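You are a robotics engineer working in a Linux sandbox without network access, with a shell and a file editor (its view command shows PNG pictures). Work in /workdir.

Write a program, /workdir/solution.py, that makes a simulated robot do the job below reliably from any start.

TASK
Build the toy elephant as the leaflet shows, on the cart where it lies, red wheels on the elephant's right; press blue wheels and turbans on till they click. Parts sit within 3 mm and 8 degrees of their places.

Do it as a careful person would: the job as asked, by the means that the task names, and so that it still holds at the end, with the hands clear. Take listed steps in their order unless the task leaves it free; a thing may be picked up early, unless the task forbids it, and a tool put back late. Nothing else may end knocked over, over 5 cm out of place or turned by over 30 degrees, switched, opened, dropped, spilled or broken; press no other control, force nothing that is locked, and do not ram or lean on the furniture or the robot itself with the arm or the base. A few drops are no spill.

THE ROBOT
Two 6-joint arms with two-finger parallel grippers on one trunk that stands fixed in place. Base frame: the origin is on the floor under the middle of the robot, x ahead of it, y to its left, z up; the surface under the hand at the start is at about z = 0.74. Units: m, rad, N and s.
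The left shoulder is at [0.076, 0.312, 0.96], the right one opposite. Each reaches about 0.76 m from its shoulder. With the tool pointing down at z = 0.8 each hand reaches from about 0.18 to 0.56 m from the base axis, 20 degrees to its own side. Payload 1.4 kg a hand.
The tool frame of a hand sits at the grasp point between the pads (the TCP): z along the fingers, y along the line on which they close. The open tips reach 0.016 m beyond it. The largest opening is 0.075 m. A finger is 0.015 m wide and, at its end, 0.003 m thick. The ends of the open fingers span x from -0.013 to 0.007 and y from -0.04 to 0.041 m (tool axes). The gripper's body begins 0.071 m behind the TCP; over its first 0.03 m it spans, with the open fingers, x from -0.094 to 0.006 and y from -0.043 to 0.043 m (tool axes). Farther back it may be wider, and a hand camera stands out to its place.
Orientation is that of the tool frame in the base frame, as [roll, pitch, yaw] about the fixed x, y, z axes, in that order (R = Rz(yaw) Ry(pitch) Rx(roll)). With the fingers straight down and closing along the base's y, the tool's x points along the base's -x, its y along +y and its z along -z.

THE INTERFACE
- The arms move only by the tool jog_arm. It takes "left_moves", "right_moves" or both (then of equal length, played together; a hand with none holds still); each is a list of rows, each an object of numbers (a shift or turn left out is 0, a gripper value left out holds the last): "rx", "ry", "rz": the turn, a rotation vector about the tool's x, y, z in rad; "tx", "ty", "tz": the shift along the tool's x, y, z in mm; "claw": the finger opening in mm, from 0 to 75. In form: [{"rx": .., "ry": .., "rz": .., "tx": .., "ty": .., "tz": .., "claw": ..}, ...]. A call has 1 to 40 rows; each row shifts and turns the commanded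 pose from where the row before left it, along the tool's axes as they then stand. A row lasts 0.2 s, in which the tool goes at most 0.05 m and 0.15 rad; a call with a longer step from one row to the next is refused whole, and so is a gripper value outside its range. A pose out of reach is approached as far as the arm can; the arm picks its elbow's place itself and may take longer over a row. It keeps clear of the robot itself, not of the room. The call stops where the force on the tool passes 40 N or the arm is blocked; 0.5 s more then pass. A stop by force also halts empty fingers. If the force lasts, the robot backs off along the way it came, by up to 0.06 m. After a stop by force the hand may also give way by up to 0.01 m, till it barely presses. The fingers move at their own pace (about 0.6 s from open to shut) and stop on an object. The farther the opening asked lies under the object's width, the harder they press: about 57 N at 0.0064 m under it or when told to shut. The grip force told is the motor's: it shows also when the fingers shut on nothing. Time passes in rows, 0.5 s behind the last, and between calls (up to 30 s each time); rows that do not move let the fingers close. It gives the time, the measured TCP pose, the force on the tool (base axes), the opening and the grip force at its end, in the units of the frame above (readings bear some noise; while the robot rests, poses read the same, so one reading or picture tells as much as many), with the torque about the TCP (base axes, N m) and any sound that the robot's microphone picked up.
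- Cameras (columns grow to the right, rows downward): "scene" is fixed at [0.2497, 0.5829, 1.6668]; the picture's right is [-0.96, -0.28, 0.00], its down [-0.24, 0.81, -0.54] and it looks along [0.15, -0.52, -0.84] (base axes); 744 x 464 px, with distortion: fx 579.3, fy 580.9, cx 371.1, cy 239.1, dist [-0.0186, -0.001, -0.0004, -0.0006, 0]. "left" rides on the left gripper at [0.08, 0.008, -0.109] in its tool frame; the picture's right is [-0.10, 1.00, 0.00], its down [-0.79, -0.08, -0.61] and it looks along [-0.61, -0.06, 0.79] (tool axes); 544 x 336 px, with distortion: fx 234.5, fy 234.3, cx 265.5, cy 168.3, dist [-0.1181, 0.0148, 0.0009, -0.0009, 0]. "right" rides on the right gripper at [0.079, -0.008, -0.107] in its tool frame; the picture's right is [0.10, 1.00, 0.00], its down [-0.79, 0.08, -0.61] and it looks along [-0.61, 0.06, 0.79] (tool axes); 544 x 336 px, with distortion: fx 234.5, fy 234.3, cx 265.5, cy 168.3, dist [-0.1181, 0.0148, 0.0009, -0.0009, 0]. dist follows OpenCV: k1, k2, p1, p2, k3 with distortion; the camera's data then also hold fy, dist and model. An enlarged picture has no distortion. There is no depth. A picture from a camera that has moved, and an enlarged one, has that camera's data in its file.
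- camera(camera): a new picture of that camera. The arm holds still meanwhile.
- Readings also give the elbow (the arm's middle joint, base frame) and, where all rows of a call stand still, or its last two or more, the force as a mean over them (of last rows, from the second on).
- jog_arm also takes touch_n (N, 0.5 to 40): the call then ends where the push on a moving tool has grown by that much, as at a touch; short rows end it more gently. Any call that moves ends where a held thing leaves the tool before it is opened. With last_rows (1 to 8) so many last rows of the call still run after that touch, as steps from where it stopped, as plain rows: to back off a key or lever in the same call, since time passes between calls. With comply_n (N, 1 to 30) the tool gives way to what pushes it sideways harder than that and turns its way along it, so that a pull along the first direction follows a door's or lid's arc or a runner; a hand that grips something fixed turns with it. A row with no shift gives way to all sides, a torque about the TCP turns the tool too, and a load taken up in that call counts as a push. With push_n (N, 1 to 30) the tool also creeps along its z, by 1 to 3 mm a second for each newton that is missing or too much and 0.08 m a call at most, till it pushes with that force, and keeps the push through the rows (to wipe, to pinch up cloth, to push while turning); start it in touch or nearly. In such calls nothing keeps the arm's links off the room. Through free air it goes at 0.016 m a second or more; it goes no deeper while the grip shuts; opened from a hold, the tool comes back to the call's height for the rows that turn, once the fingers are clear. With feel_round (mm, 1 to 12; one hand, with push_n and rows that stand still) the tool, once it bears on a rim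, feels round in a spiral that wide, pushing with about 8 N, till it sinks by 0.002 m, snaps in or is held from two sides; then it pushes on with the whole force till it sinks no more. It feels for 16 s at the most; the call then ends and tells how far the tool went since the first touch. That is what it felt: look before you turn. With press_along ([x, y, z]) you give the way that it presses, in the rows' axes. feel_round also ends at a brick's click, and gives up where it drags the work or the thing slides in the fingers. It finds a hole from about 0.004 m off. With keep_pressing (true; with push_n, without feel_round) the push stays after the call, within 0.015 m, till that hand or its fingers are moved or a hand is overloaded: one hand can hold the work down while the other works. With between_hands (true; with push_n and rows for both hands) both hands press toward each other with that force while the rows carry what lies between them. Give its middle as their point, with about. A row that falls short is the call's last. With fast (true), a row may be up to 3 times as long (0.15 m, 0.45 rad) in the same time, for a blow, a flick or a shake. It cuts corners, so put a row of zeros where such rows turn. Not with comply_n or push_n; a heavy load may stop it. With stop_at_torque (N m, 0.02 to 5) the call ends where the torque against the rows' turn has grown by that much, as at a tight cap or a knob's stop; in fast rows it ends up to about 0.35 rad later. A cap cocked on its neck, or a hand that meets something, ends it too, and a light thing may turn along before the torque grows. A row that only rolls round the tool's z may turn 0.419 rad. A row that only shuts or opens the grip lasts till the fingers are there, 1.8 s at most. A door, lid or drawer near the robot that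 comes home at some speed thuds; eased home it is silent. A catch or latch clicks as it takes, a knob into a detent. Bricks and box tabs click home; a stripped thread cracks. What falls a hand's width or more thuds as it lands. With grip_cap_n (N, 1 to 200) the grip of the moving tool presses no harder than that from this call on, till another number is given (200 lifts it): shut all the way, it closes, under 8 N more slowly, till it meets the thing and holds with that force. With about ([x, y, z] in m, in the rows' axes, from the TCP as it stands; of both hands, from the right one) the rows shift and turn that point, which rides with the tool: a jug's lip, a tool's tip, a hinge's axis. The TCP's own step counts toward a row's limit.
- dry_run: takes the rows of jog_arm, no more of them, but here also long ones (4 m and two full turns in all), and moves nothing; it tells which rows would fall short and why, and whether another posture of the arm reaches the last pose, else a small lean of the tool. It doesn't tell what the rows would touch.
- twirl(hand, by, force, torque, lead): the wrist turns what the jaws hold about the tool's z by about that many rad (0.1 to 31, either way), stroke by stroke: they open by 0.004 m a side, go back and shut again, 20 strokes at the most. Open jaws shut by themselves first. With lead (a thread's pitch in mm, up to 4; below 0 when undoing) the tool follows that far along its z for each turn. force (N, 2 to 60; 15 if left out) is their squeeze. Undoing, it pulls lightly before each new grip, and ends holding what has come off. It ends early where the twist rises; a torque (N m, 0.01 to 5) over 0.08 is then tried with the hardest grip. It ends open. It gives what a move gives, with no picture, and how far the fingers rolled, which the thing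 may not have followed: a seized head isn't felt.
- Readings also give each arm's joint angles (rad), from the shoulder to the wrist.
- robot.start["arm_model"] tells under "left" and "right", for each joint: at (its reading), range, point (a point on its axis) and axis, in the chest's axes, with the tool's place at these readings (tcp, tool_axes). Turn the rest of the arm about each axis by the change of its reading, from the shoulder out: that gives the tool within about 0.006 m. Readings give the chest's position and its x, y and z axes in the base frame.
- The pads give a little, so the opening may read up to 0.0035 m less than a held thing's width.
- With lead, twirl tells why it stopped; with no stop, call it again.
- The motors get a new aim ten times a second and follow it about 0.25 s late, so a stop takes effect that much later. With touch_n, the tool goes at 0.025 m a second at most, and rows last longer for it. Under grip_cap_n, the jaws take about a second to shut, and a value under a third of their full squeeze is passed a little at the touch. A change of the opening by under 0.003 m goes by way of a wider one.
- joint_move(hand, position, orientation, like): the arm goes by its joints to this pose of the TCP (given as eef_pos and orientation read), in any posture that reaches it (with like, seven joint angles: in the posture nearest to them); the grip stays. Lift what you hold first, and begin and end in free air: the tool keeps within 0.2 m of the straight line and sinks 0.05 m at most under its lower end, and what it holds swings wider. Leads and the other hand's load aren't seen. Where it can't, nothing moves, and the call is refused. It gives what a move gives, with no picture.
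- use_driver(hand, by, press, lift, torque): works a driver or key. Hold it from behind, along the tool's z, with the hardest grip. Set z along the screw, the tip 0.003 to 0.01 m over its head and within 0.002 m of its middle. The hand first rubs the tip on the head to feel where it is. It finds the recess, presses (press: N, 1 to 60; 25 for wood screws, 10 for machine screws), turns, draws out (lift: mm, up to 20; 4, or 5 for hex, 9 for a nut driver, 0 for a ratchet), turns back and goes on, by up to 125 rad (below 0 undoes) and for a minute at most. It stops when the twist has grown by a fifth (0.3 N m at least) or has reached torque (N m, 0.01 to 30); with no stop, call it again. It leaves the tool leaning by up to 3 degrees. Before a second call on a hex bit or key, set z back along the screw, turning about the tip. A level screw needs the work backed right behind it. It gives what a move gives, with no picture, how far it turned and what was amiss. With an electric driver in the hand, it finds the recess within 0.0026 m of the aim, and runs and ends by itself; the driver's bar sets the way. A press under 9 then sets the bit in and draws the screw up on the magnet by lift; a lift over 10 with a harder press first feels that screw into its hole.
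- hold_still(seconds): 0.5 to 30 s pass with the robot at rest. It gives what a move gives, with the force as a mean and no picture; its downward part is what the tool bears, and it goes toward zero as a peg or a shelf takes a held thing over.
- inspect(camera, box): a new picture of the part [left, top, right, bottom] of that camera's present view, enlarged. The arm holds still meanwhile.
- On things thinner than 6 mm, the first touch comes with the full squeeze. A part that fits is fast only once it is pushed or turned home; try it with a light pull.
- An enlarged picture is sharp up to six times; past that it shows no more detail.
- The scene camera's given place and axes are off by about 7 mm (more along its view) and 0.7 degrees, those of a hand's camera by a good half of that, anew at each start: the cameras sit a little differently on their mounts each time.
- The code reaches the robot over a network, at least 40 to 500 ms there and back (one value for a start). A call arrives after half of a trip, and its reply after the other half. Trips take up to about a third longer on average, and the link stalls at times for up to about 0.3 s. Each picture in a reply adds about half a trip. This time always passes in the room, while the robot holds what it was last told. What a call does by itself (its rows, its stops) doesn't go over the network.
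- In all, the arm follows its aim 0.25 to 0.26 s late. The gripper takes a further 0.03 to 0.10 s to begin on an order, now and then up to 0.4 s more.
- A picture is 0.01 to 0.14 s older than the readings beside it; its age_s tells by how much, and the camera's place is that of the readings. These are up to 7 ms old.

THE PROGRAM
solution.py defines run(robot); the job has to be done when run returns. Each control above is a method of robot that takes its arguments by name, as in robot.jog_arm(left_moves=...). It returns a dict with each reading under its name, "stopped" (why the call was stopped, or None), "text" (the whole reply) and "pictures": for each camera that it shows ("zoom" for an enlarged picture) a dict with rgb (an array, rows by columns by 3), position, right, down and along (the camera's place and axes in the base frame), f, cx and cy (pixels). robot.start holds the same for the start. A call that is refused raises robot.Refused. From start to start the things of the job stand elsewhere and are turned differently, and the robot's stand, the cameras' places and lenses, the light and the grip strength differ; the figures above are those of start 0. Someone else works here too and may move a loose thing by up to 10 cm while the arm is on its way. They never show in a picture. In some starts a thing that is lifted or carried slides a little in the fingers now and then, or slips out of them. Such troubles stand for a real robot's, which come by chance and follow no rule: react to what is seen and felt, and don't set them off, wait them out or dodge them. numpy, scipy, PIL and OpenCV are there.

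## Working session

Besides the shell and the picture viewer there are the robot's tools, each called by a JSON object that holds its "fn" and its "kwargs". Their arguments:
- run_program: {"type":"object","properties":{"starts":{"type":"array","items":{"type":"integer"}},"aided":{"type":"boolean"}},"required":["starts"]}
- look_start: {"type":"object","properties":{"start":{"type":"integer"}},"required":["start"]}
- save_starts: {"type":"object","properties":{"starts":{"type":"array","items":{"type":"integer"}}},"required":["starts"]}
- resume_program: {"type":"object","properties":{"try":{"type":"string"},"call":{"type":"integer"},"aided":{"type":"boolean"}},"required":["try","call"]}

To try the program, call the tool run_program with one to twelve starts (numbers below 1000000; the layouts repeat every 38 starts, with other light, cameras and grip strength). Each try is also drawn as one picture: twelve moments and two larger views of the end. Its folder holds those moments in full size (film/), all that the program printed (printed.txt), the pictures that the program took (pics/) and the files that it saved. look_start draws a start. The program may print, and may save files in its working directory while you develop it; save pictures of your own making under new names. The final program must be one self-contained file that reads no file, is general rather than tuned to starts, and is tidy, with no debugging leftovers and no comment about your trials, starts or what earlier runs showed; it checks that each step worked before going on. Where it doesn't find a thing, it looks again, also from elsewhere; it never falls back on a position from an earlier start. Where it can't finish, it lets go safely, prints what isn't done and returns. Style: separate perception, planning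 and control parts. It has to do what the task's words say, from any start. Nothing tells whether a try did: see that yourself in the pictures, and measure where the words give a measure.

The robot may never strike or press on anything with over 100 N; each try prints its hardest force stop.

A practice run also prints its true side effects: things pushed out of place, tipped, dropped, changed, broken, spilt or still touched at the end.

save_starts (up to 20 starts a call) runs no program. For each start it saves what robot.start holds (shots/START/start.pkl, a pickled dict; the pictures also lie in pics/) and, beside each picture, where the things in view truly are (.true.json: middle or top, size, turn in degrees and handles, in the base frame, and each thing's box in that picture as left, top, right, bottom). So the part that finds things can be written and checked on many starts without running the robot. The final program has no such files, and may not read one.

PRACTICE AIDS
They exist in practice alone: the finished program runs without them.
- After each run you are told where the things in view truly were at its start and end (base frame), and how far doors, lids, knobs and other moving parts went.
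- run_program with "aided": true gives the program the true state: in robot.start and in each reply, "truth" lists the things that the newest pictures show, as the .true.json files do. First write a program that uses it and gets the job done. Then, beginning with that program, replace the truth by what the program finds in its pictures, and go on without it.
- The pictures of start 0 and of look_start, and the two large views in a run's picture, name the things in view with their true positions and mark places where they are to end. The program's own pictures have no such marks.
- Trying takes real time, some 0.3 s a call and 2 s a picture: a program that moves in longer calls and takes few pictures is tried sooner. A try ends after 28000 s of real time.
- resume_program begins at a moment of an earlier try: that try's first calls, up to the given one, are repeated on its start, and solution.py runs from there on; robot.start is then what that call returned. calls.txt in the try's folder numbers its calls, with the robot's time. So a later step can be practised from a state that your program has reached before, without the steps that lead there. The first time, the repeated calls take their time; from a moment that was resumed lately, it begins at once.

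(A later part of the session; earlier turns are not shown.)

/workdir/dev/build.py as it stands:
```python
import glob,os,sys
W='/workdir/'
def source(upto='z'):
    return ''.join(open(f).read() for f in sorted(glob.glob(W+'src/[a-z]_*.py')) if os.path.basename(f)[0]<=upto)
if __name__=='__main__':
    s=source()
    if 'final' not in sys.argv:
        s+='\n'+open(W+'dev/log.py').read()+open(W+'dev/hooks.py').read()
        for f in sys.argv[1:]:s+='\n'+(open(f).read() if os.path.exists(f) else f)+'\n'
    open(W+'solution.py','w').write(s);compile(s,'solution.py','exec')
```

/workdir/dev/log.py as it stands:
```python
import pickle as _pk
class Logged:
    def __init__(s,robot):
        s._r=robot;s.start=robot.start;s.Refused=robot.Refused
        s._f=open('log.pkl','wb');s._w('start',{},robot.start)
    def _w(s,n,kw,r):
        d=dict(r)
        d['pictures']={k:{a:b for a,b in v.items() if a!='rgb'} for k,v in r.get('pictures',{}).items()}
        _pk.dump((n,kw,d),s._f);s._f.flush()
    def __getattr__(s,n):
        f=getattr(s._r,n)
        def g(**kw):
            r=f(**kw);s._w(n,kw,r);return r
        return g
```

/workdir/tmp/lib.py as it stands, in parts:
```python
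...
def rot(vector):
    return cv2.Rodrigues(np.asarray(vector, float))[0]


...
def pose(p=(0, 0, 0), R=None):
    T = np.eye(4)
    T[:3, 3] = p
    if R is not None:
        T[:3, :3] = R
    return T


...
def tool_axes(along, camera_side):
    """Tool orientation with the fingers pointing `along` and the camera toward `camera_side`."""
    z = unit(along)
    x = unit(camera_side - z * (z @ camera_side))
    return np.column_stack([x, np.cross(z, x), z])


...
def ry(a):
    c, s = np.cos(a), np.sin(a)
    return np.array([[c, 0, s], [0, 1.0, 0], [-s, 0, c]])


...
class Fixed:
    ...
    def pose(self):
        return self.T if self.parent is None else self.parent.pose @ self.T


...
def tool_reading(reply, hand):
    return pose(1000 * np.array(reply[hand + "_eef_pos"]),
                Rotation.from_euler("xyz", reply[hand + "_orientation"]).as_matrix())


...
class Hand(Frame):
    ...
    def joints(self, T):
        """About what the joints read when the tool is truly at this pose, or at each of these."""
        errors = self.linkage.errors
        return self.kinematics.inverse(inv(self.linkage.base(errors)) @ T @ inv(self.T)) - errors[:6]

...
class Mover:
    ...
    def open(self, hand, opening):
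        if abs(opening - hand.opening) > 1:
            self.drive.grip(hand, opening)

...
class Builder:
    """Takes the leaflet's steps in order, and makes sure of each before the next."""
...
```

```bash
cd /workdir; cat > tmp/x.py <<'E'
def run(robot):
    import pickle
    b=Builder(robot);h=b.world.hands['left'];d=b.drive;arm=d.arms[h];out=[]
    T0=pose([560,250,900],ry(-.17)@tool_axes(-Z,-X));d.run(h,[h.joints(T0)])
    def do(tag,rows,**kw):
        r=robot.jog_arm(left_moves=rows,**kw)
        for row in rows:arm.aim=arm.aim@pose([row.get(a,0) for a in('tx','ty','tz')],rot([row.get(a,0) for a in('rx','ry','rz')]))
        out.append((tag,arm.aim,tool_reading(r,'left'),r['left_joint angles'],r['left_contact_force'],r['t']))
    for i in range(14):do('tinyrot',[{'rz':.002*(-1)**i}])
    for i in range(14):do('one',[{'tz':.1*(-1)**i}])
    for i in range(14):do('one+zeros',[{'tz':.1*(-1)**i},{},{},{}])
    for i in range(14):do('six',[{'tz':.1*(-1)**k} for k in range(6)])
    for i in range(14):do('touch',[{'tz':.1*(-1)**i}],touch_n=40)
    for i in range(14):do('pm1',[{'tz':1.*(-1)**k} for k in range(2)])
    for i in range(28):do('ramp',[{'tx':.5*(-1)**(i//7)}])
    for i in range(28):do('ramp+z',[{'tx':.5*(-1)**(i//7)},{},{},{}])
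    pickle.dump(out,open('out.pkl','wb'))
E
python dev/build.py tmp/x.py; cat dev/plot.py
```

```text
import numpy as np,cv2
def plots(panels,out,cols=3,w=420,h=240):
    ims=[]
    for title,curves in panels:
        im=np.full((h,w,3),255,np.uint8);xs=np.concatenate([c[0] for c in curves]);ys=np.concatenate([c[1] for c in curves])
        x0,x1,y0,y1=xs.min(),xs.max(),ys.min(),ys.max()
        for (x,y),col in zip(curves,[(200,0,0),(0,140,0),(0,0,220),(0,0,0),(150,0,150),(0,150,150)]):
            P=np.c_[10+(np.array(x)-x0)/(x1-x0+1e-9)*(w-20),h-10-(np.array(y)-y0)/(y1-y0+1e-9)*(h-30)].astype(np.int32)
            cv2.polylines(im,[P],False,col,1,cv2.LINE_AA)
            for p in P:cv2.circle(im,tuple(map(int,p)),2,col,-1)
        cv2.putText(im,f'{title} x[{x0:.2f},{x1:.2f}] y[{y0:.2f},{y1:.2f}]',(4,13),0,.42,(0,0,0));cv2.rectangle(im,(0,0),(w-1,h-1),(150,150,150));ims.append(im)
    while len(ims)%cols:ims.append(0*ims[0])
    cv2.imwrite(out,np.vstack([np.hstack(ims[i:i+cols]) for i in range(0,len(ims),cols)]))
```

{"fn": "run_program", "kwargs": {"starts": [1], "aided": true}}

```text
start 1: the program ran to its end; ended at 155 s after 141 calls; force stops 0; side effects: none; picture: runs/014_start1/film.png
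truly, at the start (base frame, m): red wheel with axle middle [0.368, 0.33, 0.768], turned -69.0 degrees; red wheel with axle middle [0.448, 0.33, 0.768], turned -69.0 degrees; wooden elephant middle [0.589, 0.4, 0.791], turned -37.0 degrees; elephant ears middle [0.583, -0.057, 0.77], turned -90.0 degrees; red saddle middle [0.318, 0.423, 0.76], turned 153.0 degrees; yellow seat middle [0.293, 0.333, 0.751], turned 140.0 degrees; toy parasol middle [0.616, -0.18, 0.776], turned 106.0 degrees; blue rider middle [0.364, 0.012, 0.764], turned -29.0 degrees; green guard middle [0.282, -0.195, 0.762], turned -131.0 degrees; blue rider middle [0.678, 0.088, 0.764], turned -47.0 degrees; green guard middle [0.505, -0.142, 0.762], turned -95.0 degrees; blue wheel middle [0.368, -0.02, 0.768], turned 180.0 degrees; blue wheel middle [0.448, -0.02, 0.768], turned 180.0 degrees; orange turban middle [0.472, -0.092, 0.748], turned 94.0 degrees; orange turban middle [0.459, -0.175, 0.748], turned -64.0 degrees; gilt spire middle [0.323, -0.43, 0.76], turned -90.0 degrees
truly, at the end (base frame, m): red wheel with axle middle [0.368, 0.33, 0.768], turned -69.0 degrees; red wheel with axle middle [0.448, 0.33, 0.768], turned -69.0 degrees; wooden elephant middle [0.589, 0.4, 0.791], turned -37.0 degrees; elephant ears middle [0.583, -0.057, 0.77], turned -90.0 degrees; red saddle middle [0.318, 0.423, 0.76], turned 153.0 degrees; yellow seat middle [0.293, 0.333, 0.751], turned 140.0 degrees; toy parasol middle [0.616, -0.18, 0.776], turned 106.0 degrees; blue rider middle [0.364, 0.012, 0.764], turned -29.0 degrees; green guard middle [0.282, -0.195, 0.762], turned -131.0 degrees; blue rider middle [0.678, 0.088, 0.764], turned -47.0 degrees; green guard middle [0.505, -0.142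, 0.762], turned -95.0 degrees; blue wheel middle [0.368, -0.02, 0.768], turned 180.0 degrees; blue wheel middle [0.448, -0.02, 0.768], turned 180.0 degrees; orange turban middle [0.472, -0.092, 0.748], turned 94.0 degrees; orange turban middle [0.459, -0.175, 0.748], turned -64.0 degrees; pine toy cart middle [0.483, 0.13, 0.776], turned 180.0 degrees
```

```bash
cd /workdir && wc -l src/* dev/*
```

```text
   181 src/a_geometry.py
   219 src/b_solids.py
   228 src/c_shapes.py
   269 src/d_vision.py
   228 src/e_belief.py
   285 src/f_world.py
   434 src/g_plan.py
   126 src/h_control.py
   115 src/i_lookout.py
   210 src/j_fitter.py
    62 src/k_builder.py
   105 dev/ba.py
    20 dev/ba0.py
    10 dev/build.py
   118 dev/c_shapes.tpl
     8 dev/ed.py
    12 dev/fake.py
    71 dev/hooks.py
    18 dev/leaf.py
    15 dev/load.py
    14 dev/log.py
    15 dev/mont.py
    55 dev/off.py
    13 dev/pix.py
    13 dev/plot.py
    36 dev/rect.py
    12 dev/sh.py
     0 dev/shape.json
    29 dev/shp.py
    26 dev/simple_arm.py
    13 dev/t1.py
    28 dev/t10.py
    15 dev/t11.py
    10 dev/t12.py
    32 dev/t13.py
    16 dev/t14.py
     8 dev/t15.py
    14 dev/t2.py
    29 dev/t3.py
    36 dev/t4.py
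    10 dev/t5.py
    17 dev/t6.py
     6 dev/t7.py
    32 dev/t8.py
    13 dev/t9.py
    16 dev/trk.py
  3242 total
```

```bash
cd /workdir && cat src/h_control.py
```

```text
# ======================================================================
# Control: the soft arms, moved by the belief
# ======================================================================

class Setback(Exception):
    """A step went wrong, and may be tried again."""


class Arm:
    """Turns joint targets into rows. Rows only shift the motors' aim, so that aim is tracked here.

    The aim leads the joints by their sag, by their friction, and by what they give under a wanted force.
    """

    STIFFNESS = np.array([80, 80, 80, 10, 10, 10]) * 1e3
    FRICTION = np.array([0.14, 0.3, 0.22, 0.25, 0.28, 0.24]) * DEG
    REVERSAL, MOST_SAG = 0.25 * DEG, 3 * DEG

    def __init__(self, hand, reply):
        self.hand, self.kinematics, self.sense = hand, hand.kinematics, np.zeros(6)
        self.read(reply)
        self.restart()

    def read(self, reply):
        self.q = self.kinematics.inverse(tool_reading(reply, self.hand.name))
        self.hand.read(self.q, self.sense, 1000 * reply[self.hand.name + "_gripper_width"])

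    def restart(self):
        self.aim, self.expected = self.kinematics.forward(self.q), self.q
        self.sag, self.give = np.zeros(6), np.zeros(6)

    def learn(self, gain, blocked=None):
        """Puts the miss of the last move down to sag, except along a direction that may be blocked."""
        miss = gain * (self.q - self.expected)
        if blocked is not None:
            J = self.kinematics.jacobian(self.q)
            miss = miss - np.linalg.solve(J, np.r_[blocked * (blocked @ J[:3] @ miss), 0, 0, 0])
        sag = np.clip(self.sag - miss, -self.MOST_SAG, self.MOST_SAG)
        self.expected, self.sag = self.expected + self.sag - sag, sag

    def rows(self, targets, force=(0, 0, 0)):
        """Rows through these joint targets, while the tool's push changes evenly to `force`."""
        gives = np.linspace(self.give, force @ self.kinematics.jacobian(targets[-1])[:3] / self.STIFFNESS, len(targets) + 1)
        rows = []
        for q, self.give in zip(targets, gives[1:]):
            self.sense = np.clip(self.sense + (q - self.expected) / self.REVERSAL, -1, 1)
            self.expected = q
            aim = self.kinematics.forward(self.kinematics.limited(q + self.sag + self.FRICTION * self.sense + self.give, 0))
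            start, step = self.aim, gap(aim, self.aim)
            count = int(max(norm(step[:3]) / 45, norm(step[3:]) / 0.14)) + 1
            for share in np.arange(1, count + 1) / count:
                local = inv(self.aim) @ nudged(start, share * step)
                shift, spin = local[:3, 3].round(1), rotvec(local[:3, :3])
                self.aim = self.aim @ pose(shift, rot(spin))
                rows.append(dict(zip(("tx", "ty", "tz", "rx", "ry", "rz"), map(float, (*shift, *spin)))))
        return rows


class Drive:
    """Moves the hands to true poses, and listens for clicks."""

    def __init__(self, robot, world):
        self.robot, self.clicks = robot, 0
        self.arms = {hand: Arm(hand, robot.start) for hand in world.hands.values()}

    def play(self, moves, **options):
        """Plays {hand: rows} together."""
        length = max(map(len, moves.values()))
        for first in range(0, length, 40):
            rows = {hand.name + "_moves": (rows + [{}] * (length - len(rows)))[first:first + 40]
                    for hand, rows in moves.items()}
            reply = self.robot.jog_arm(**rows, **options)
            self.clicks += "click" in reply["text"]
            for arm in self.arms.values():
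                arm.read(reply)
            if reply["stopped"] or "out of reach" in reply["text"]:
                for hand in moves:
                    self.arms[hand].restart()
                raise Setback(reply["stopped"] or "the arm fell short")

    def move(self, hand, targets, force=(0, 0, 0)):
        self.play({hand: self.arms[hand].rows(targets, force)})

    def run(self, hand, path):
        """Runs along joint angles through free air, slowly at both ends."""
        arm = self.arms[hand]
        corners = np.array([arm.expected, *path])
        marks = np.cumsum([0] + [arm.kinematics.sweep(a, b) + 1e-6 for a, b in zip(corners, corners[1:])])
        stops = [0]
        while stops[-1] < marks[-1]:
            stops.append(stops[-1] + min(6 + 0.5 * stops[-1], 4 + 0.3 * (marks[-1] - stops[-1]), 30 if hand.held else 45))
        self.move(hand, np.column_stack([np.interp(stops[1:], marks, angles) for angles in corners.T]))
        arm.learn(0.9)

    def slide(self, hand, start, end, pace=5):
        """Moves along a straight line, by `pace` in each row."""
        step = gap(end, start)
        shares = evenly(0, 1, pace / (norm(step[:3]) + 60 * norm(step[3:]) + 1e-6))[1:]
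        self.move(hand, [hand.exact_joints(nudged(start, share * step)) for share in shares])

    def settle(self, hand, T, tolerance, point=(0, 0, 7), loose=(0, 0, 0)):
        """Goes to a pose in free air till a point of the tool is within tolerance, or thrice that along `loose`."""
        for _ in range(7):
            miss = apply(T, point) - apply(hand.pose, point)
            if norm(miss - np.multiply(loose, miss @ loose) * 2 / 3) < tolerance and norm(gap(T, hand.pose)[3:]) < DEG:
                return
            self.slide(hand, hand.pose, T)
            self.arms[hand].learn(0.7)
        if norm(gap(T, hand.pose)[:3]) > 3:
            raise Setback("the hand doesn't get to its pose")

    def push(self, pushes, rows=3):
        """Holds each hand at a pose while it pushes with a force: {hand: (pose, force)}."""
        self.play({hand: self.arms[hand].rows([hand.exact_joints(T)] * rows, force) for hand, (T, force) in pushes.items()})

    def relax(self, *hands):
        """Lets the hands rest where they are, pushing on nothing."""
        rows = 2 + int(max(np.abs(self.arms[hand].give).max() for hand in hands) / 0.03)
        for hand in hands:
            self.arms[hand].expected, self.arms[hand].sense = hand.exact_joints(hand.pose), np.zeros(6)
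        self.push({hand: (hand.pose, (0, 0, 0)) for hand in hands}, rows)

    def grip(self, hand, opening, force=200):
        self.play({hand: [{"claw": float(np.clip(opening, 0, 75))}, {}]}, grip_cap_n=force)
```

```bash
cd /workdir && cat src/a_geometry.py src/c_shapes.py
```

```text
"""Builds the toy elephant on its cart with two arms.

Perception lays the edges of the kit's known shapes on the pictures and keeps one belief about the cameras, the
arms' errors and the parts. Planning picks grips, regrasps and paths that are in reach and clear. Control moves
the soft arms by that belief, and the builder checks each step of the leaflet before it takes the next.
"""
from functools import cache, cached_property
from itertools import product

import cv2
import numpy as np
from scipy.sparse.csgraph import dijkstra
from scipy.spatial import ConvexHull, cKDTree
from scipy.spatial.transform import Rotation

# ======================================================================
# Geometry and kinematics (lengths in mm, angles in rad)
# ======================================================================

X, Y, Z = np.eye(3)
DEG = np.pi / 180
TABLE = 740.0
HANDS = ("left", "right")
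SIDE = {"left": 1.0, "right": -1.0}


def unit(v):
    v = np.asarray(v, float)
    return v / np.maximum(np.linalg.norm(v, axis=-1, keepdims=True), 1e-12)


def norm(v):
    return float(np.linalg.norm(v))


def wrap(angle):
    return (angle + np.pi) % (2 * np.pi) - np.pi


def rot(vector):
    return cv2.Rodrigues(np.asarray(vector, float))[0]


def rotvec(R):
    return Rotation.from_matrix(R).as_rotvec()


def pose(p=(0, 0, 0), R=None):
    T = np.eye(4)
    T[:3, 3] = p
    if R is not None:
        T[:3, :3] = R
    return T


def turn(vector, about=(0, 0, 0)):
    R = rot(vector)
    return pose(about - R @ np.asarray(about, float), R)


def inv(T):
    return pose(-T[:3, :3].T @ T[:3, 3], T[:3, :3].T)


def apply(T, points):
    return np.asarray(points, float) @ T[:3, :3].T + T[:3, 3]


def shifted(T, shift):
    return pose(shift) @ T


def nudged(T, step):
    """T moved by step[:3] and turned by step[3:] about its own origin, in the parent's axes."""
    return pose(T[:3, 3] + step[:3], rot(step[3:]) @ T[:3, :3])


def gap(A, B):
    """The step that nudges B onto A."""
    return np.r_[A[:3, 3] - B[:3, 3], rotvec(A[:3, :3] @ B[:3, :3].T)]


def tool_axes(along, camera_side):
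    """Tool orientation with the fingers pointing `along` and the camera toward `camera_side`."""
    z = unit(along)
    x = unit(camera_side - z * (z @ camera_side))
    return np.column_stack([x, np.cross(z, x), z])


def pointing(along):
    """Some orientation whose z axis lies along this direction."""
    return tool_axes(along, X if abs(unit(along)[0]) < 0.9 else Z)


def rz(a):
    c, s = np.cos(a), np.sin(a)
    return np.array([[c, -s, 0], [s, c, 0], [0, 0, 1.0]])


def ry(a):
    c, s = np.cos(a), np.sin(a)
    return np.array([[c, 0, s], [0, 1.0, 0], [-s, 0, c]])


def rx(a):
    c, s = np.cos(a), np.sin(a)
    return np.array([[1.0, 0, 0], [0, c, -s], [0, s, c]])


class Kinematics:
    """Closed-form kinematics of one arm; six joint angles, as read without the idle third one."""

    LOW = np.array([-2.583, -1.535, 0.5, -1.535, 0.035, -2.059])
    HIGH = np.array([3.019, 2.059, 3.054, 1.535, 3.106, 2.059])
    UPPER, FORE, FORE_BEND = 264.0, np.hypot(245, 60), np.arctan2(60, 245)
    WRIST, REACH, OFFSET = 74.0, 166.3, 44.0
    FLANGE = np.array([[0, 0, 1.0], [0, 1, 0], [-1, 0, 0]])

    def __init__(self, hand):
        self.side = SIDE[hand]
        self.base = np.array([60.0, 300 * self.side, 960])

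    def chain(self, q):
        """Tool pose, a point on each joint's axis, and the axes."""
        s = self.side
        R1 = rz(-s * q[0])
        shoulder = self.base + 20 * R1[:, 0]
        elbow = shoulder + self.UPPER * (R1 @ ry(q[1]))[:, 2]
        pitch = q[1] + q[2] - np.pi / 2
        fore = elbow + self.FORE * (R1 @ ry(pitch - self.FORE_BEND))[:, 0]
        R4 = R1 @ ry(pitch + q[3])
        wrist = fore + self.WRIST * R4[:, 0]
        R = R4 @ rz(s * (q[4] - np.pi / 2)) @ rx(-s * q[5]) @ self.FLANGE
        T = pose(wrist + self.REACH * R[:, 2] + self.OFFSET * R[:, 0], R)
        points = np.array([self.base, shoulder, elbow, fore, wrist, wrist])
        axes = np.array([-s * Z, R1[:, 1], R1[:, 1], R1[:, 1], s * R4[:, 2], -s * R[:, 2]])
        return T, points, axes

    def forward(self, q):
        return self.chain(q)[0]

    def jacobian(self, q):
        T, points, axes = self.chain(q)
        return np.vstack([np.cross(axes, T[:3, 3] - points).T, axes.T])

    def gravity(self, q):
        """The torque (N m) that the arm's own weight puts on each joint."""
        T, points, axes = self.chain(q)
        centres = np.array([points[1:3].mean(0), points[2:4].mean(0), *(points[4] + np.outer((0, 35, 85), T[:3, 2]))])
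        weights = np.outer((1.47, 0.98, 0.47, 0.4, 0.5), -9.81e-3 * Z)
        return np.array([axes[j] @ np.cross(centres - points[j], weights)[max(j - 1, 0):].sum(0) for j in range(6)])

    def inverse(self, T):
        """Joint angles for one tool pose or many; the arm comes out straight where a pose is too far."""
        s = self.side
        w = T[..., :3, 3] - self.REACH * T[..., :3, 2] - self.OFFSET * T[..., :3, 0] - self.base
        yaw = np.arctan2(w[..., 1], w[..., 0])
        cos, sin = np.cos(yaw)[..., None], np.sin(yaw)[..., None]
        ahead, aside = cos * T[..., 0, :3] + sin * T[..., 1, :3], cos * T[..., 1, :3] - sin * T[..., 0, :3]
        pitch = np.arctan2(-T[..., 2, 2], ahead[..., 2])
        swing = np.arcsin(np.clip(aside[..., 2], -1, 1))
        roll = np.arctan2(aside[..., 0], aside[..., 1])
        r = np.hypot(w[..., 0], w[..., 1]) - 20 - self.WRIST * np.cos(pitch)
        h = w[..., 2] + self.WRIST * np.sin(pitch)
        bend = np.arccos(np.clip((r * r + h * h - self.UPPER ** 2 - self.FORE ** 2) / (2 * self.UPPER * self.FORE), -1, 1))
        shoulder = np.arctan2(r, h) - np.arctan2(self.FORE * np.sin(bend), self.UPPER + self.FORE * np.cos(bend))
        elbow = bend + self.FORE_BEND
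        wrist = wrap(pitch - shoulder - elbow + np.pi / 2)
        return np.stack([-s * yaw, shoulder, elbow, wrist, np.pi / 2 + s * swing, -s * roll], -1)

    def margin(self, q):
        """How far the joints stay inside their ranges; below 0 the pose is out of reach."""
        return np.minimum(q - self.LOW, self.HIGH - q).min(-1)

    def limited(self, q, margin):
        return np.clip(q, self.LOW + margin, self.HIGH - margin)

    def sweep(self, q, other):
        """About how far the fastest point of the hand travels between two sets of joint angles."""
        motion = self.jacobian((q + other) / 2) @ (other - q)
        return norm(motion[:3]) + 140 * norm(motion[3:])


# ======================================================================
# The kit: shapes of the parts and of the holders screwed to the table
# ======================================================================

def holder_shapes():
    """The cradle and the three racks, measured from the middle of the cradle's foot."""
    cradle = [block(0, 0, 134.1, 59.4, 0, 39, "brown")]
    for side in (-1, 1):
        cradle += [block(0, 34.2 * side, 59.6, 11.5, 0, 48.4, "brown"),
                   block(0, 49.8 * side, 59.6, 20, 0, 5.3, "brown")]
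    axle_rack = [block(-75, 200.1, 139.8, 111.8, 0, 11.5, "brown",
                       [oblong(x, 238, 42.6, 15.1) for x in (-115, -35)])]
    for x in (-115, -35):
        fork = [(-11.9, 12), (11.9, 12), (11.9, 29.8), (5.8, 29.8), (5.8, 22), (-5.8, 22), (-5.8, 29.8), (-11.9, 29.8)]
        axle_rack.append(cutout([np.add(fork, (x, 0))], 178.1, 188, "brown"))
    wheel_rack = [block(-75.1, -150, 139.8, 39.8, 0, 11.5, "brown",
                        [oblong(x, -150, 42.6, 15.1) for x in (-115, -35)])]
    ear_rack = [block(100.1, -215.2, 35.8, 149.8, 0, 15.4, "brown",
                      [oblong(100, -187, 8.4, 80), circle(100, -270.4, 5.1)])]
    return cradle, axle_rack, wheel_rack, ear_rack


def cart_shape():
    holes = [oblong(33.2 * end, 0, 27.8, 29.7) for end in (-1, 1)]
    holes += [circle(113.1 * end, 0, 10.2) for end in (-1, 1)]
    shape = [block(0, 0, 256, 59.8, 39, 47.4, "pine"), block(0, 0, 256, 59.8, 47.4, 53.1, "pine", holes)]
    for x in (-80.1, 80.1):
        shape.append(cutout([oblong(x, 30.2, 25.5, 22), circle(x, 27.8, 6.6, 16)], -29.9, 29.9, "pine"))
        shape.append(cutout([circle(x, 27.8, 6.8, 16)], -28.8, 28.8, "pine"))
        shape.append(cutout([circle(x, 27.8, 5.7, 16)], -28.9, 28.9, "black"))
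    return shape


def wheel_shape(paint, hub):
    face = [(11.9, 6.5, "yellow"), (16, 6.5, paint), (22.1, 6.5), (23.7, 4.9)]
    back = [(23.7, 4.9), (22.1, 6.5), (16, 6.5, "yellow"), (11.9, 6.5, paint), (hub, 6.5), (hub, -6.5)]
    return Lathe([(hub, -6.5, paint)] + [(r, -z, *rest) for r, z, *rest in face] + back)


def axle_shape():
    return [wheel_shape("red", 5.2),
            Lathe([(0, -6.5, "beech"), (5.2, -6.5), (5.2, 68.7), (3.5, 70.7), (3.5, 81), (2.6, 82.5), (0, 82.5)])]


def figure_shape(paint, peg):
    body = [(0, 0, paint), (8, 0), (8.8, 1), (8.8, 14.6, "yellow"), (8.8, 17.8, paint), (8.8, 20.8),
            (7.4, 25.5), (5.1, 28.5)]
    head = [(7.9 * np.cos(a), 35.7 + 7.9 * np.sin(a), "beech") for a in np.arange(-54, 91, 18) * DEG]
    if peg:
        head = head[:-2] + [(3.2, 43.3), (3.2, 46.5), (2.3, 47.4), (0, 47.4)]
    return [Lathe(body + head)]


def turban_shape():
    return [Lathe([(0, 5, "orange"), (3.2, 5), (3.2, 0), (8.6, 0), (10.4, 2.5), (10.4, 4.8, "white"),
                   (10.4, 7.4, "orange"), (10.4, 10.4), (8, 13.5), (4, 15.6), (0, 16)])]


def parasol_shape():
    return [Lathe([(0, 0, "beech"), (3, 0), (4, 1), (4, 70)]),
            Lathe([(0, 70, "yellow"), (27.9, 70), (27.9, 74.1, "orange"), (19.8, 82.1), (17, 83.5),
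                   (7, 88), (7, 100), (4.5, 102.7), (0, 102.7)])]


def elephant_shape():
    """Its origin lies on the ground between the feet; the trunk points along +x."""
    side = [(-45.7, 0), (-20.4, 0), (-20.4, 24), (-17.1, 29.5), (-12, 31.4), (12, 31.4), (17.1, 29.5), (20.4, 24), (20.4, 0),
            (45.7, 0), (45.7, 43), (49, 45.9), (64, 47.9), (70, 52.7), (72.5, 50), (72.2, 30), (74.6, 24),
            (81, 18.5), (87, 18), (94.2, 24), (95.5, 28), (90.5, 29.2), (86.5, 27.2), (84.3, 31),
            (84, 38), (93.3, 77), (91, 83), (84.4, 94), (81, 98.9), (74, 101.5), (54.1, 101.5),
            (54.1, 77.3), (46.1, 77.3), (46.1, 101.5), (38.3, 99.6), (32.4, 87.4), (-37, 87.4), (-42.5, 85.5),
            (-49.9, 74), (-53.7, 67), (-45.7, 34)]
    peg = np.vstack([np.c_[oblong(-4, 0, width, width), np.full(4, z)]
                     for width, z in ((9.1, 87), (9.1, 100.4), (6.8, 101.9))])
    tusk = [(62.3, 62.1), (66.2, 54.6), (80, 51.7), (89.8, 57.5), (77.9, 57.6)]
    return [cutout([side], -13.9, 13.9, "grey"), Hull(peg, "beech"), cutout([tusk], -14.1, 14.1, "white"),
            cutout([circle(74.1, 81.8, 4.3, 12)], -14.1, 14.1, "white"),
            cutout([circle(74.1, 81.8, 2.1, 12)], -14.2, 14.2, "black")]


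def ears_shape():
    half = [(14.9, 26.4), (14.9, 8.8), (21, 0), (31, 0), (38.5, 7), (42.3, 17), (45, 30), (46, 40),
            (42.9, 47.5), (36, 51.6), (29, 54.1), (21, 51.9), (10, 49.2), (4, 49.5)]
    return [cutout([half + [(-x, z) for x, z in half[::-1]]], -3.4, 3.4, "pink")]


def saddle_shape():
    half = [(14.7, 34.4), (14.7, 0), (19.5, 0), (19.5, 34.4)]
    walls = [Prism([np.multiply(half, (side, 1))], -26.9, 26.9, "red", pose(R=np.column_stack([Y, Z, X])))
             for side in (-1, 1)]
    return [block(0, 0, 53.8, 39, 34.4, 39.2, "red", [oblong(0, 0, 9.8, 9.8)])] + walls


def seat_shape():
    holes = [circle(-22.5, 0, 9.4), circle(22.5, 0, 9.4), circle(0, 0, 4.3, 16)]
    return [block(0, 0, 69.6, 33.7, 0, 8, "yellow", [oblong(0, 0, 10.4, 10.4)]),
            block(0, 0, 69.6, 33.7, 8, 9.7, "yellow"), block(0, 0, 69.6, 33.7, 9.7, 21.4, "yellow", holes)]


def finger_shape(side):
    """One finger in the tool's axes, its pad on the plane y = 0: the tip, the root and the slide."""
    tip = [(5, 0, 16), (5.8, 1.9, 16), (-6.3, 0, 16), (-6.3, 1.9, 16), (6.5, 0, 14), (6.4, 2.5, 14)]
    neck = [(6, 0.7, -10), (6.5, 6.4, -10), (-28.5, 0.5, -10), (-29, 6.5, -10)]
    root = [(6.5, 3.6, -50), (7.4, 21.7, -50), (-69, 3.8, -50), (-69, 23.6, -50)]
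    slide = box_corners((-94, 2, -67), (5, 23, -50))
    return [Hull(np.multiply(points, (1, side, 1)), padding=padding)
            for points, padding in ((tip + neck, 0), (neck + root, 0), (slide, 3))]


def hand_shape(side):
    """The palm, the motors behind it and the camera on its rod, in the tool's axes."""
    camera = apply(pose((80, 8 * side, -109), ry(-37.5 * DEG)), box_corners((-16, -16, -27), (16, 16, -1)))
    return [*PALM, rod((-44, 0, -90), (-44, 0, -198), 33), Hull(camera, padding=4), rod((-30, 0, -110), (88, 8 * side, -122), 9)]


PALM = [Hull(box_corners((-94, -43, -92), (6, 43, -64)), padding=3)]
HAND_EXTREMES = np.array([(5.5, 0, 16), (-6.3, 0, 16), (105, 0, -118), (93, 0, -100),
                          *product((-94, 5), (-25, 25), [-50]), *product((-94, 5), (-43, 43), [-64]), (-44, 0, -200)])
FINGERS = {side: finger_shape(side) for side in (-1, 1)}
LINKS = [[rod(first * Z, (length + 30) * Z, 41, paint)] for first, length, paint in
         ((60, Kinematics.UPPER, "white"), (-30, Kinematics.FORE, "white"), (-30, Kinematics.WRIST, "black"))]
TRUNK = Hull(box_corners((-200, -360, 0), (110, 360, 890)))
LEAFLET = Hull([(x, y, z) for x, z in ((258, 0), (386, 270), (450, 0)) for y in (-205, 225)], "white")
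NEIGHBOURS = [Hull(box_corners(*box)) for box in (
    ((-115, -470, 0), (-55, -408, 22)), ((-190, -800, 0), (300, -445, 66)), ((-190, 445, 0), (300, 800, 50)))]
WORK_AREA = np.array([(-240, -440), (340, 430)])
SPARE_AREA = np.array([(-170, -340), (210, 340)])


class Kind:
    """What is known of one sort of part.

    turns: how many turns about its z leave it looking the same (ROUND for a turned part).
    rests: the directions that point down when it lies on the table, the usual one first.
    pinches: (point, closing axis, width, cost) for each way that the fingers may close on it.
    """

    def __init__(self, name, shape, paints, turns, rests, pinches):
        self.name, self.shape, self.pinches = name, shape, pinches
        self.paints = [PAINT[paint] for paint in paints.split()]
        self.round = turns == ROUND
        self.symmetries = np.array([pose(R=rz(2 * np.pi * i / turns)) for i in range(turns)])
        self.points = surface_points(shape, 3)
        self.hulls = [Hull(solid.corners) for solid in shape]
        self.centre = (self.points.min(0) + self.points.max(0)) / 2
        if self.round:
            self.centre[:2] = 0
        self.radius = np.linalg.norm(self.points - self.centre, axis=1).max()
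        self.rests = [self.resting(unit(down)) for down in rests]

    def nearest(self, T, other):
        """Of the poses that look the same as T, the one nearest to another."""
        R = T[:3, :3].T @ other[:3, :3]
        angle, period = np.arctan2(R[1, 0] - R[0, 1], R[0, 0] + R[1, 1]), 2 * np.pi / len(self.symmetries)
        return T @ pose(R=rz(angle if self.round else period * np.round(angle / period)))

    def resting(self, down):
        """Its pose on the table with its centre over the origin, and the angle after which that pose repeats."""
        R = np.eye(3) if down[2] < -0.999 else pointing(-down).T
        period = 2 * np.pi / (len(self.symmetries) if abs(down[2]) > 0.999 else 1)
        return pose(np.r_[-(R @ self.centre)[:2], -(self.points @ R[2]).min()], R), period


ROUND = 24
FIGURE_PINCHES = [(18 * Z, X, 17.6, 0), (9 * Z, X, 17.6, 0.3)]
CART = Kind("cart", cart_shape(), "pine", 2, [], [])
AXLE = Kind("axle", axle_shape(), "red", ROUND, [(0.966, 0, 0.26), -Z],
            [(16 * X, Z, 13, 0), (-3 * Z, X, 47.4, 2.5), (25 * Z, X, 10.4, 1)])
WHEEL = Kind("wheel", [wheel_shape("blue", 3.8)], "blue", ROUND, [-Z, X],
             [(z * Z, X, 47.4, cost) for z, cost in ((0, 0), (2.5, 0.1), (4.9, 0.3))])
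ELEPHANT = Kind("elephant", elephant_shape(), "grey", 1, [-Z, Y, -Y],
                [((15, 0, 68), Y, 27.8, 0), ((-20, 0, 68), Y, 27.8, 1), ((65, 0, 78), Y, 27.8, 1),
                 ((-4, 0, 95), X, 9.1, 2), ((33, 0, 10), X, 25.3, 2)])
EARS = Kind("ears", ears_shape(), "pink", 2, [Y],
            [((0, 0, 40), Y, 6.8, 0), ((28, 0, 40), Y, 6.8, 0), ((36, 0, 34), Y, 6.8, 0.2),
             ((30, 0, 17), X, 27.5, 1), ((28, 0, 27), Z, 54, 1)])
SADDLE = Kind("saddle", saddle_shape(), "red", 2, [-Z, Z, Y, X],
              [(30 * Z, Y, 39, 0), (36 * Z, X, 53.8, 0.8), (12 * Z, Y, 39, 1), ((0, 17, 20), X, 53.8, 1)])
SEAT = Kind("seat", seat_shape(), "yellow", 2, [-Z, Z, Y, X],
            [(13 * Z, Y, 33.7, 0), ((20, 0, 13), Y, 33.7, 0.8), (11 * Z, Z, 21.4, 1), (13 * Z, X, 69.6, 2)])
RIDER = Kind("rider", figure_shape("blue", True), "blue", ROUND, [-Z, X], FIGURE_PINCHES)
GUARD = Kind("guard", figure_shape("green", False), "green", ROUND, [-Z, X], FIGURE_PINCHES)
TURBAN = Kind("turban", turban_shape(), "orange", ROUND, [-Z, X, Z], [(7 * Z, X, 20.8, 0), (8.5 * Z, X, 20.8, 0.4)])
PARASOL = Kind("parasol", parasol_shape(), "orange yellow", ROUND, [(0.777, 0, 0.629), (0.945, 0, -0.327)],
               [(26 * Z, X, 8, 0), (48 * Z, X, 8, 0), (72 * Z, X, 55.8, 0.5), (95 * Z, X, 14, 0.3)])
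LOOSE_KINDS = (PARASOL, ELEPHANT, SADDLE, SEAT, RIDER, RIDER, GUARD, GUARD, TURBAN, TURBAN)

ACROSS = rx(np.pi / 2)
RACKED = [(AXLE, pose((x, 238, 27.6), ACROSS)) for x in (-115, -35)]
RACKED += [(WHEEL, pose((x, -150, 27.6), ACROSS)) for x in (-115, -35)]
RACKED += [(EARS, pose((100, -187, 4), rz(np.pi / 2)))]


class Site:
    """A place in the toy: a part of this kind belongs at the pose T on the part at the site `base`.

    It goes in along `way`, by `depth` from where its point `lead` could first touch (both in its own axes).
    `play` is how far (mm, degrees) it can shift there, and `clicks` says that it has to be pressed home.
    It is let go `short` of its place where a finger would be caught.
    """

    def __init__(self, name, kind, base, T, depth, play, way=-Z, lead=0, clicks=False, short=0):
        self.name, self.kind, self.base, self.T, self.short = name, kind, base, T, short
        self.depth, self.play, self.way, self.lead, self.clicks = depth, play, way, lead * Z, clicks


def leaflet_steps():
    """The sites in the leaflet's order. The elephant faces the robot, which puts the red wheels on its right."""
    ends = (("front", -1), ("rear", 1))
    axles = [Site(f"{end} axle", AXLE, None, pose((80.1 * s, 38, 27.6), ACROSS), 74.5, (0.6, 0.5), Z, 82.5, short=12)
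             for end, s in ends]
    wheels = [Site(f"{end} blue wheel", WHEEL, axle, pose(76 * Z), 13, (0.3, 1), lead=-6.5, clicks=True)
              for (end, _), axle in zip(ends, axles)]
    elephant = Site("elephant", ELEPHANT, None, pose(47.6 * Z, rz(np.pi)), 6, (0.7, 0.6))
    ears = Site("ears", EARS, elephant, pose((50.1, 0, 51.2), rz(np.pi / 2)), 50, (0.6, 1.5), lead=26.4)
    saddle = Site("saddle", SADDLE, elephant, pose((-4, 0, 53.5)), 35, (0.4, 1), lead=15)
    seat = Site("seat", SEAT, elephant, pose((-4, 0, 93.3)), 9, (0.4, 2))
    riders = [Site(f"{end} rider", RIDER, seat, pose((-22.5 * s, 0, 9.9)), 12, (0.4, 0.7)) for end, s in ends[::-1]]
    turbans = [Site(f"{end} turban", TURBAN, rider, pose(42 * Z), 6, (0.3, 2), clicks=True)
               for (end, _), rider in zip(ends[::-1], riders)]
    parasol = Site("parasol", PARASOL, seat, pose(9.9 * Z), 12, (0.3, 2))
    guards = [Site(f"{end} guard", GUARD, None, pose((113.1 * s, 0, 47.6)), 6, (0.5, 0.7)) for end, s in ends[::-1]]
    return [*axles, *wheels, elephant, ears, saddle, seat, *riders, *turbans, parasol, *guards]


SITES = leaflet_steps()
```

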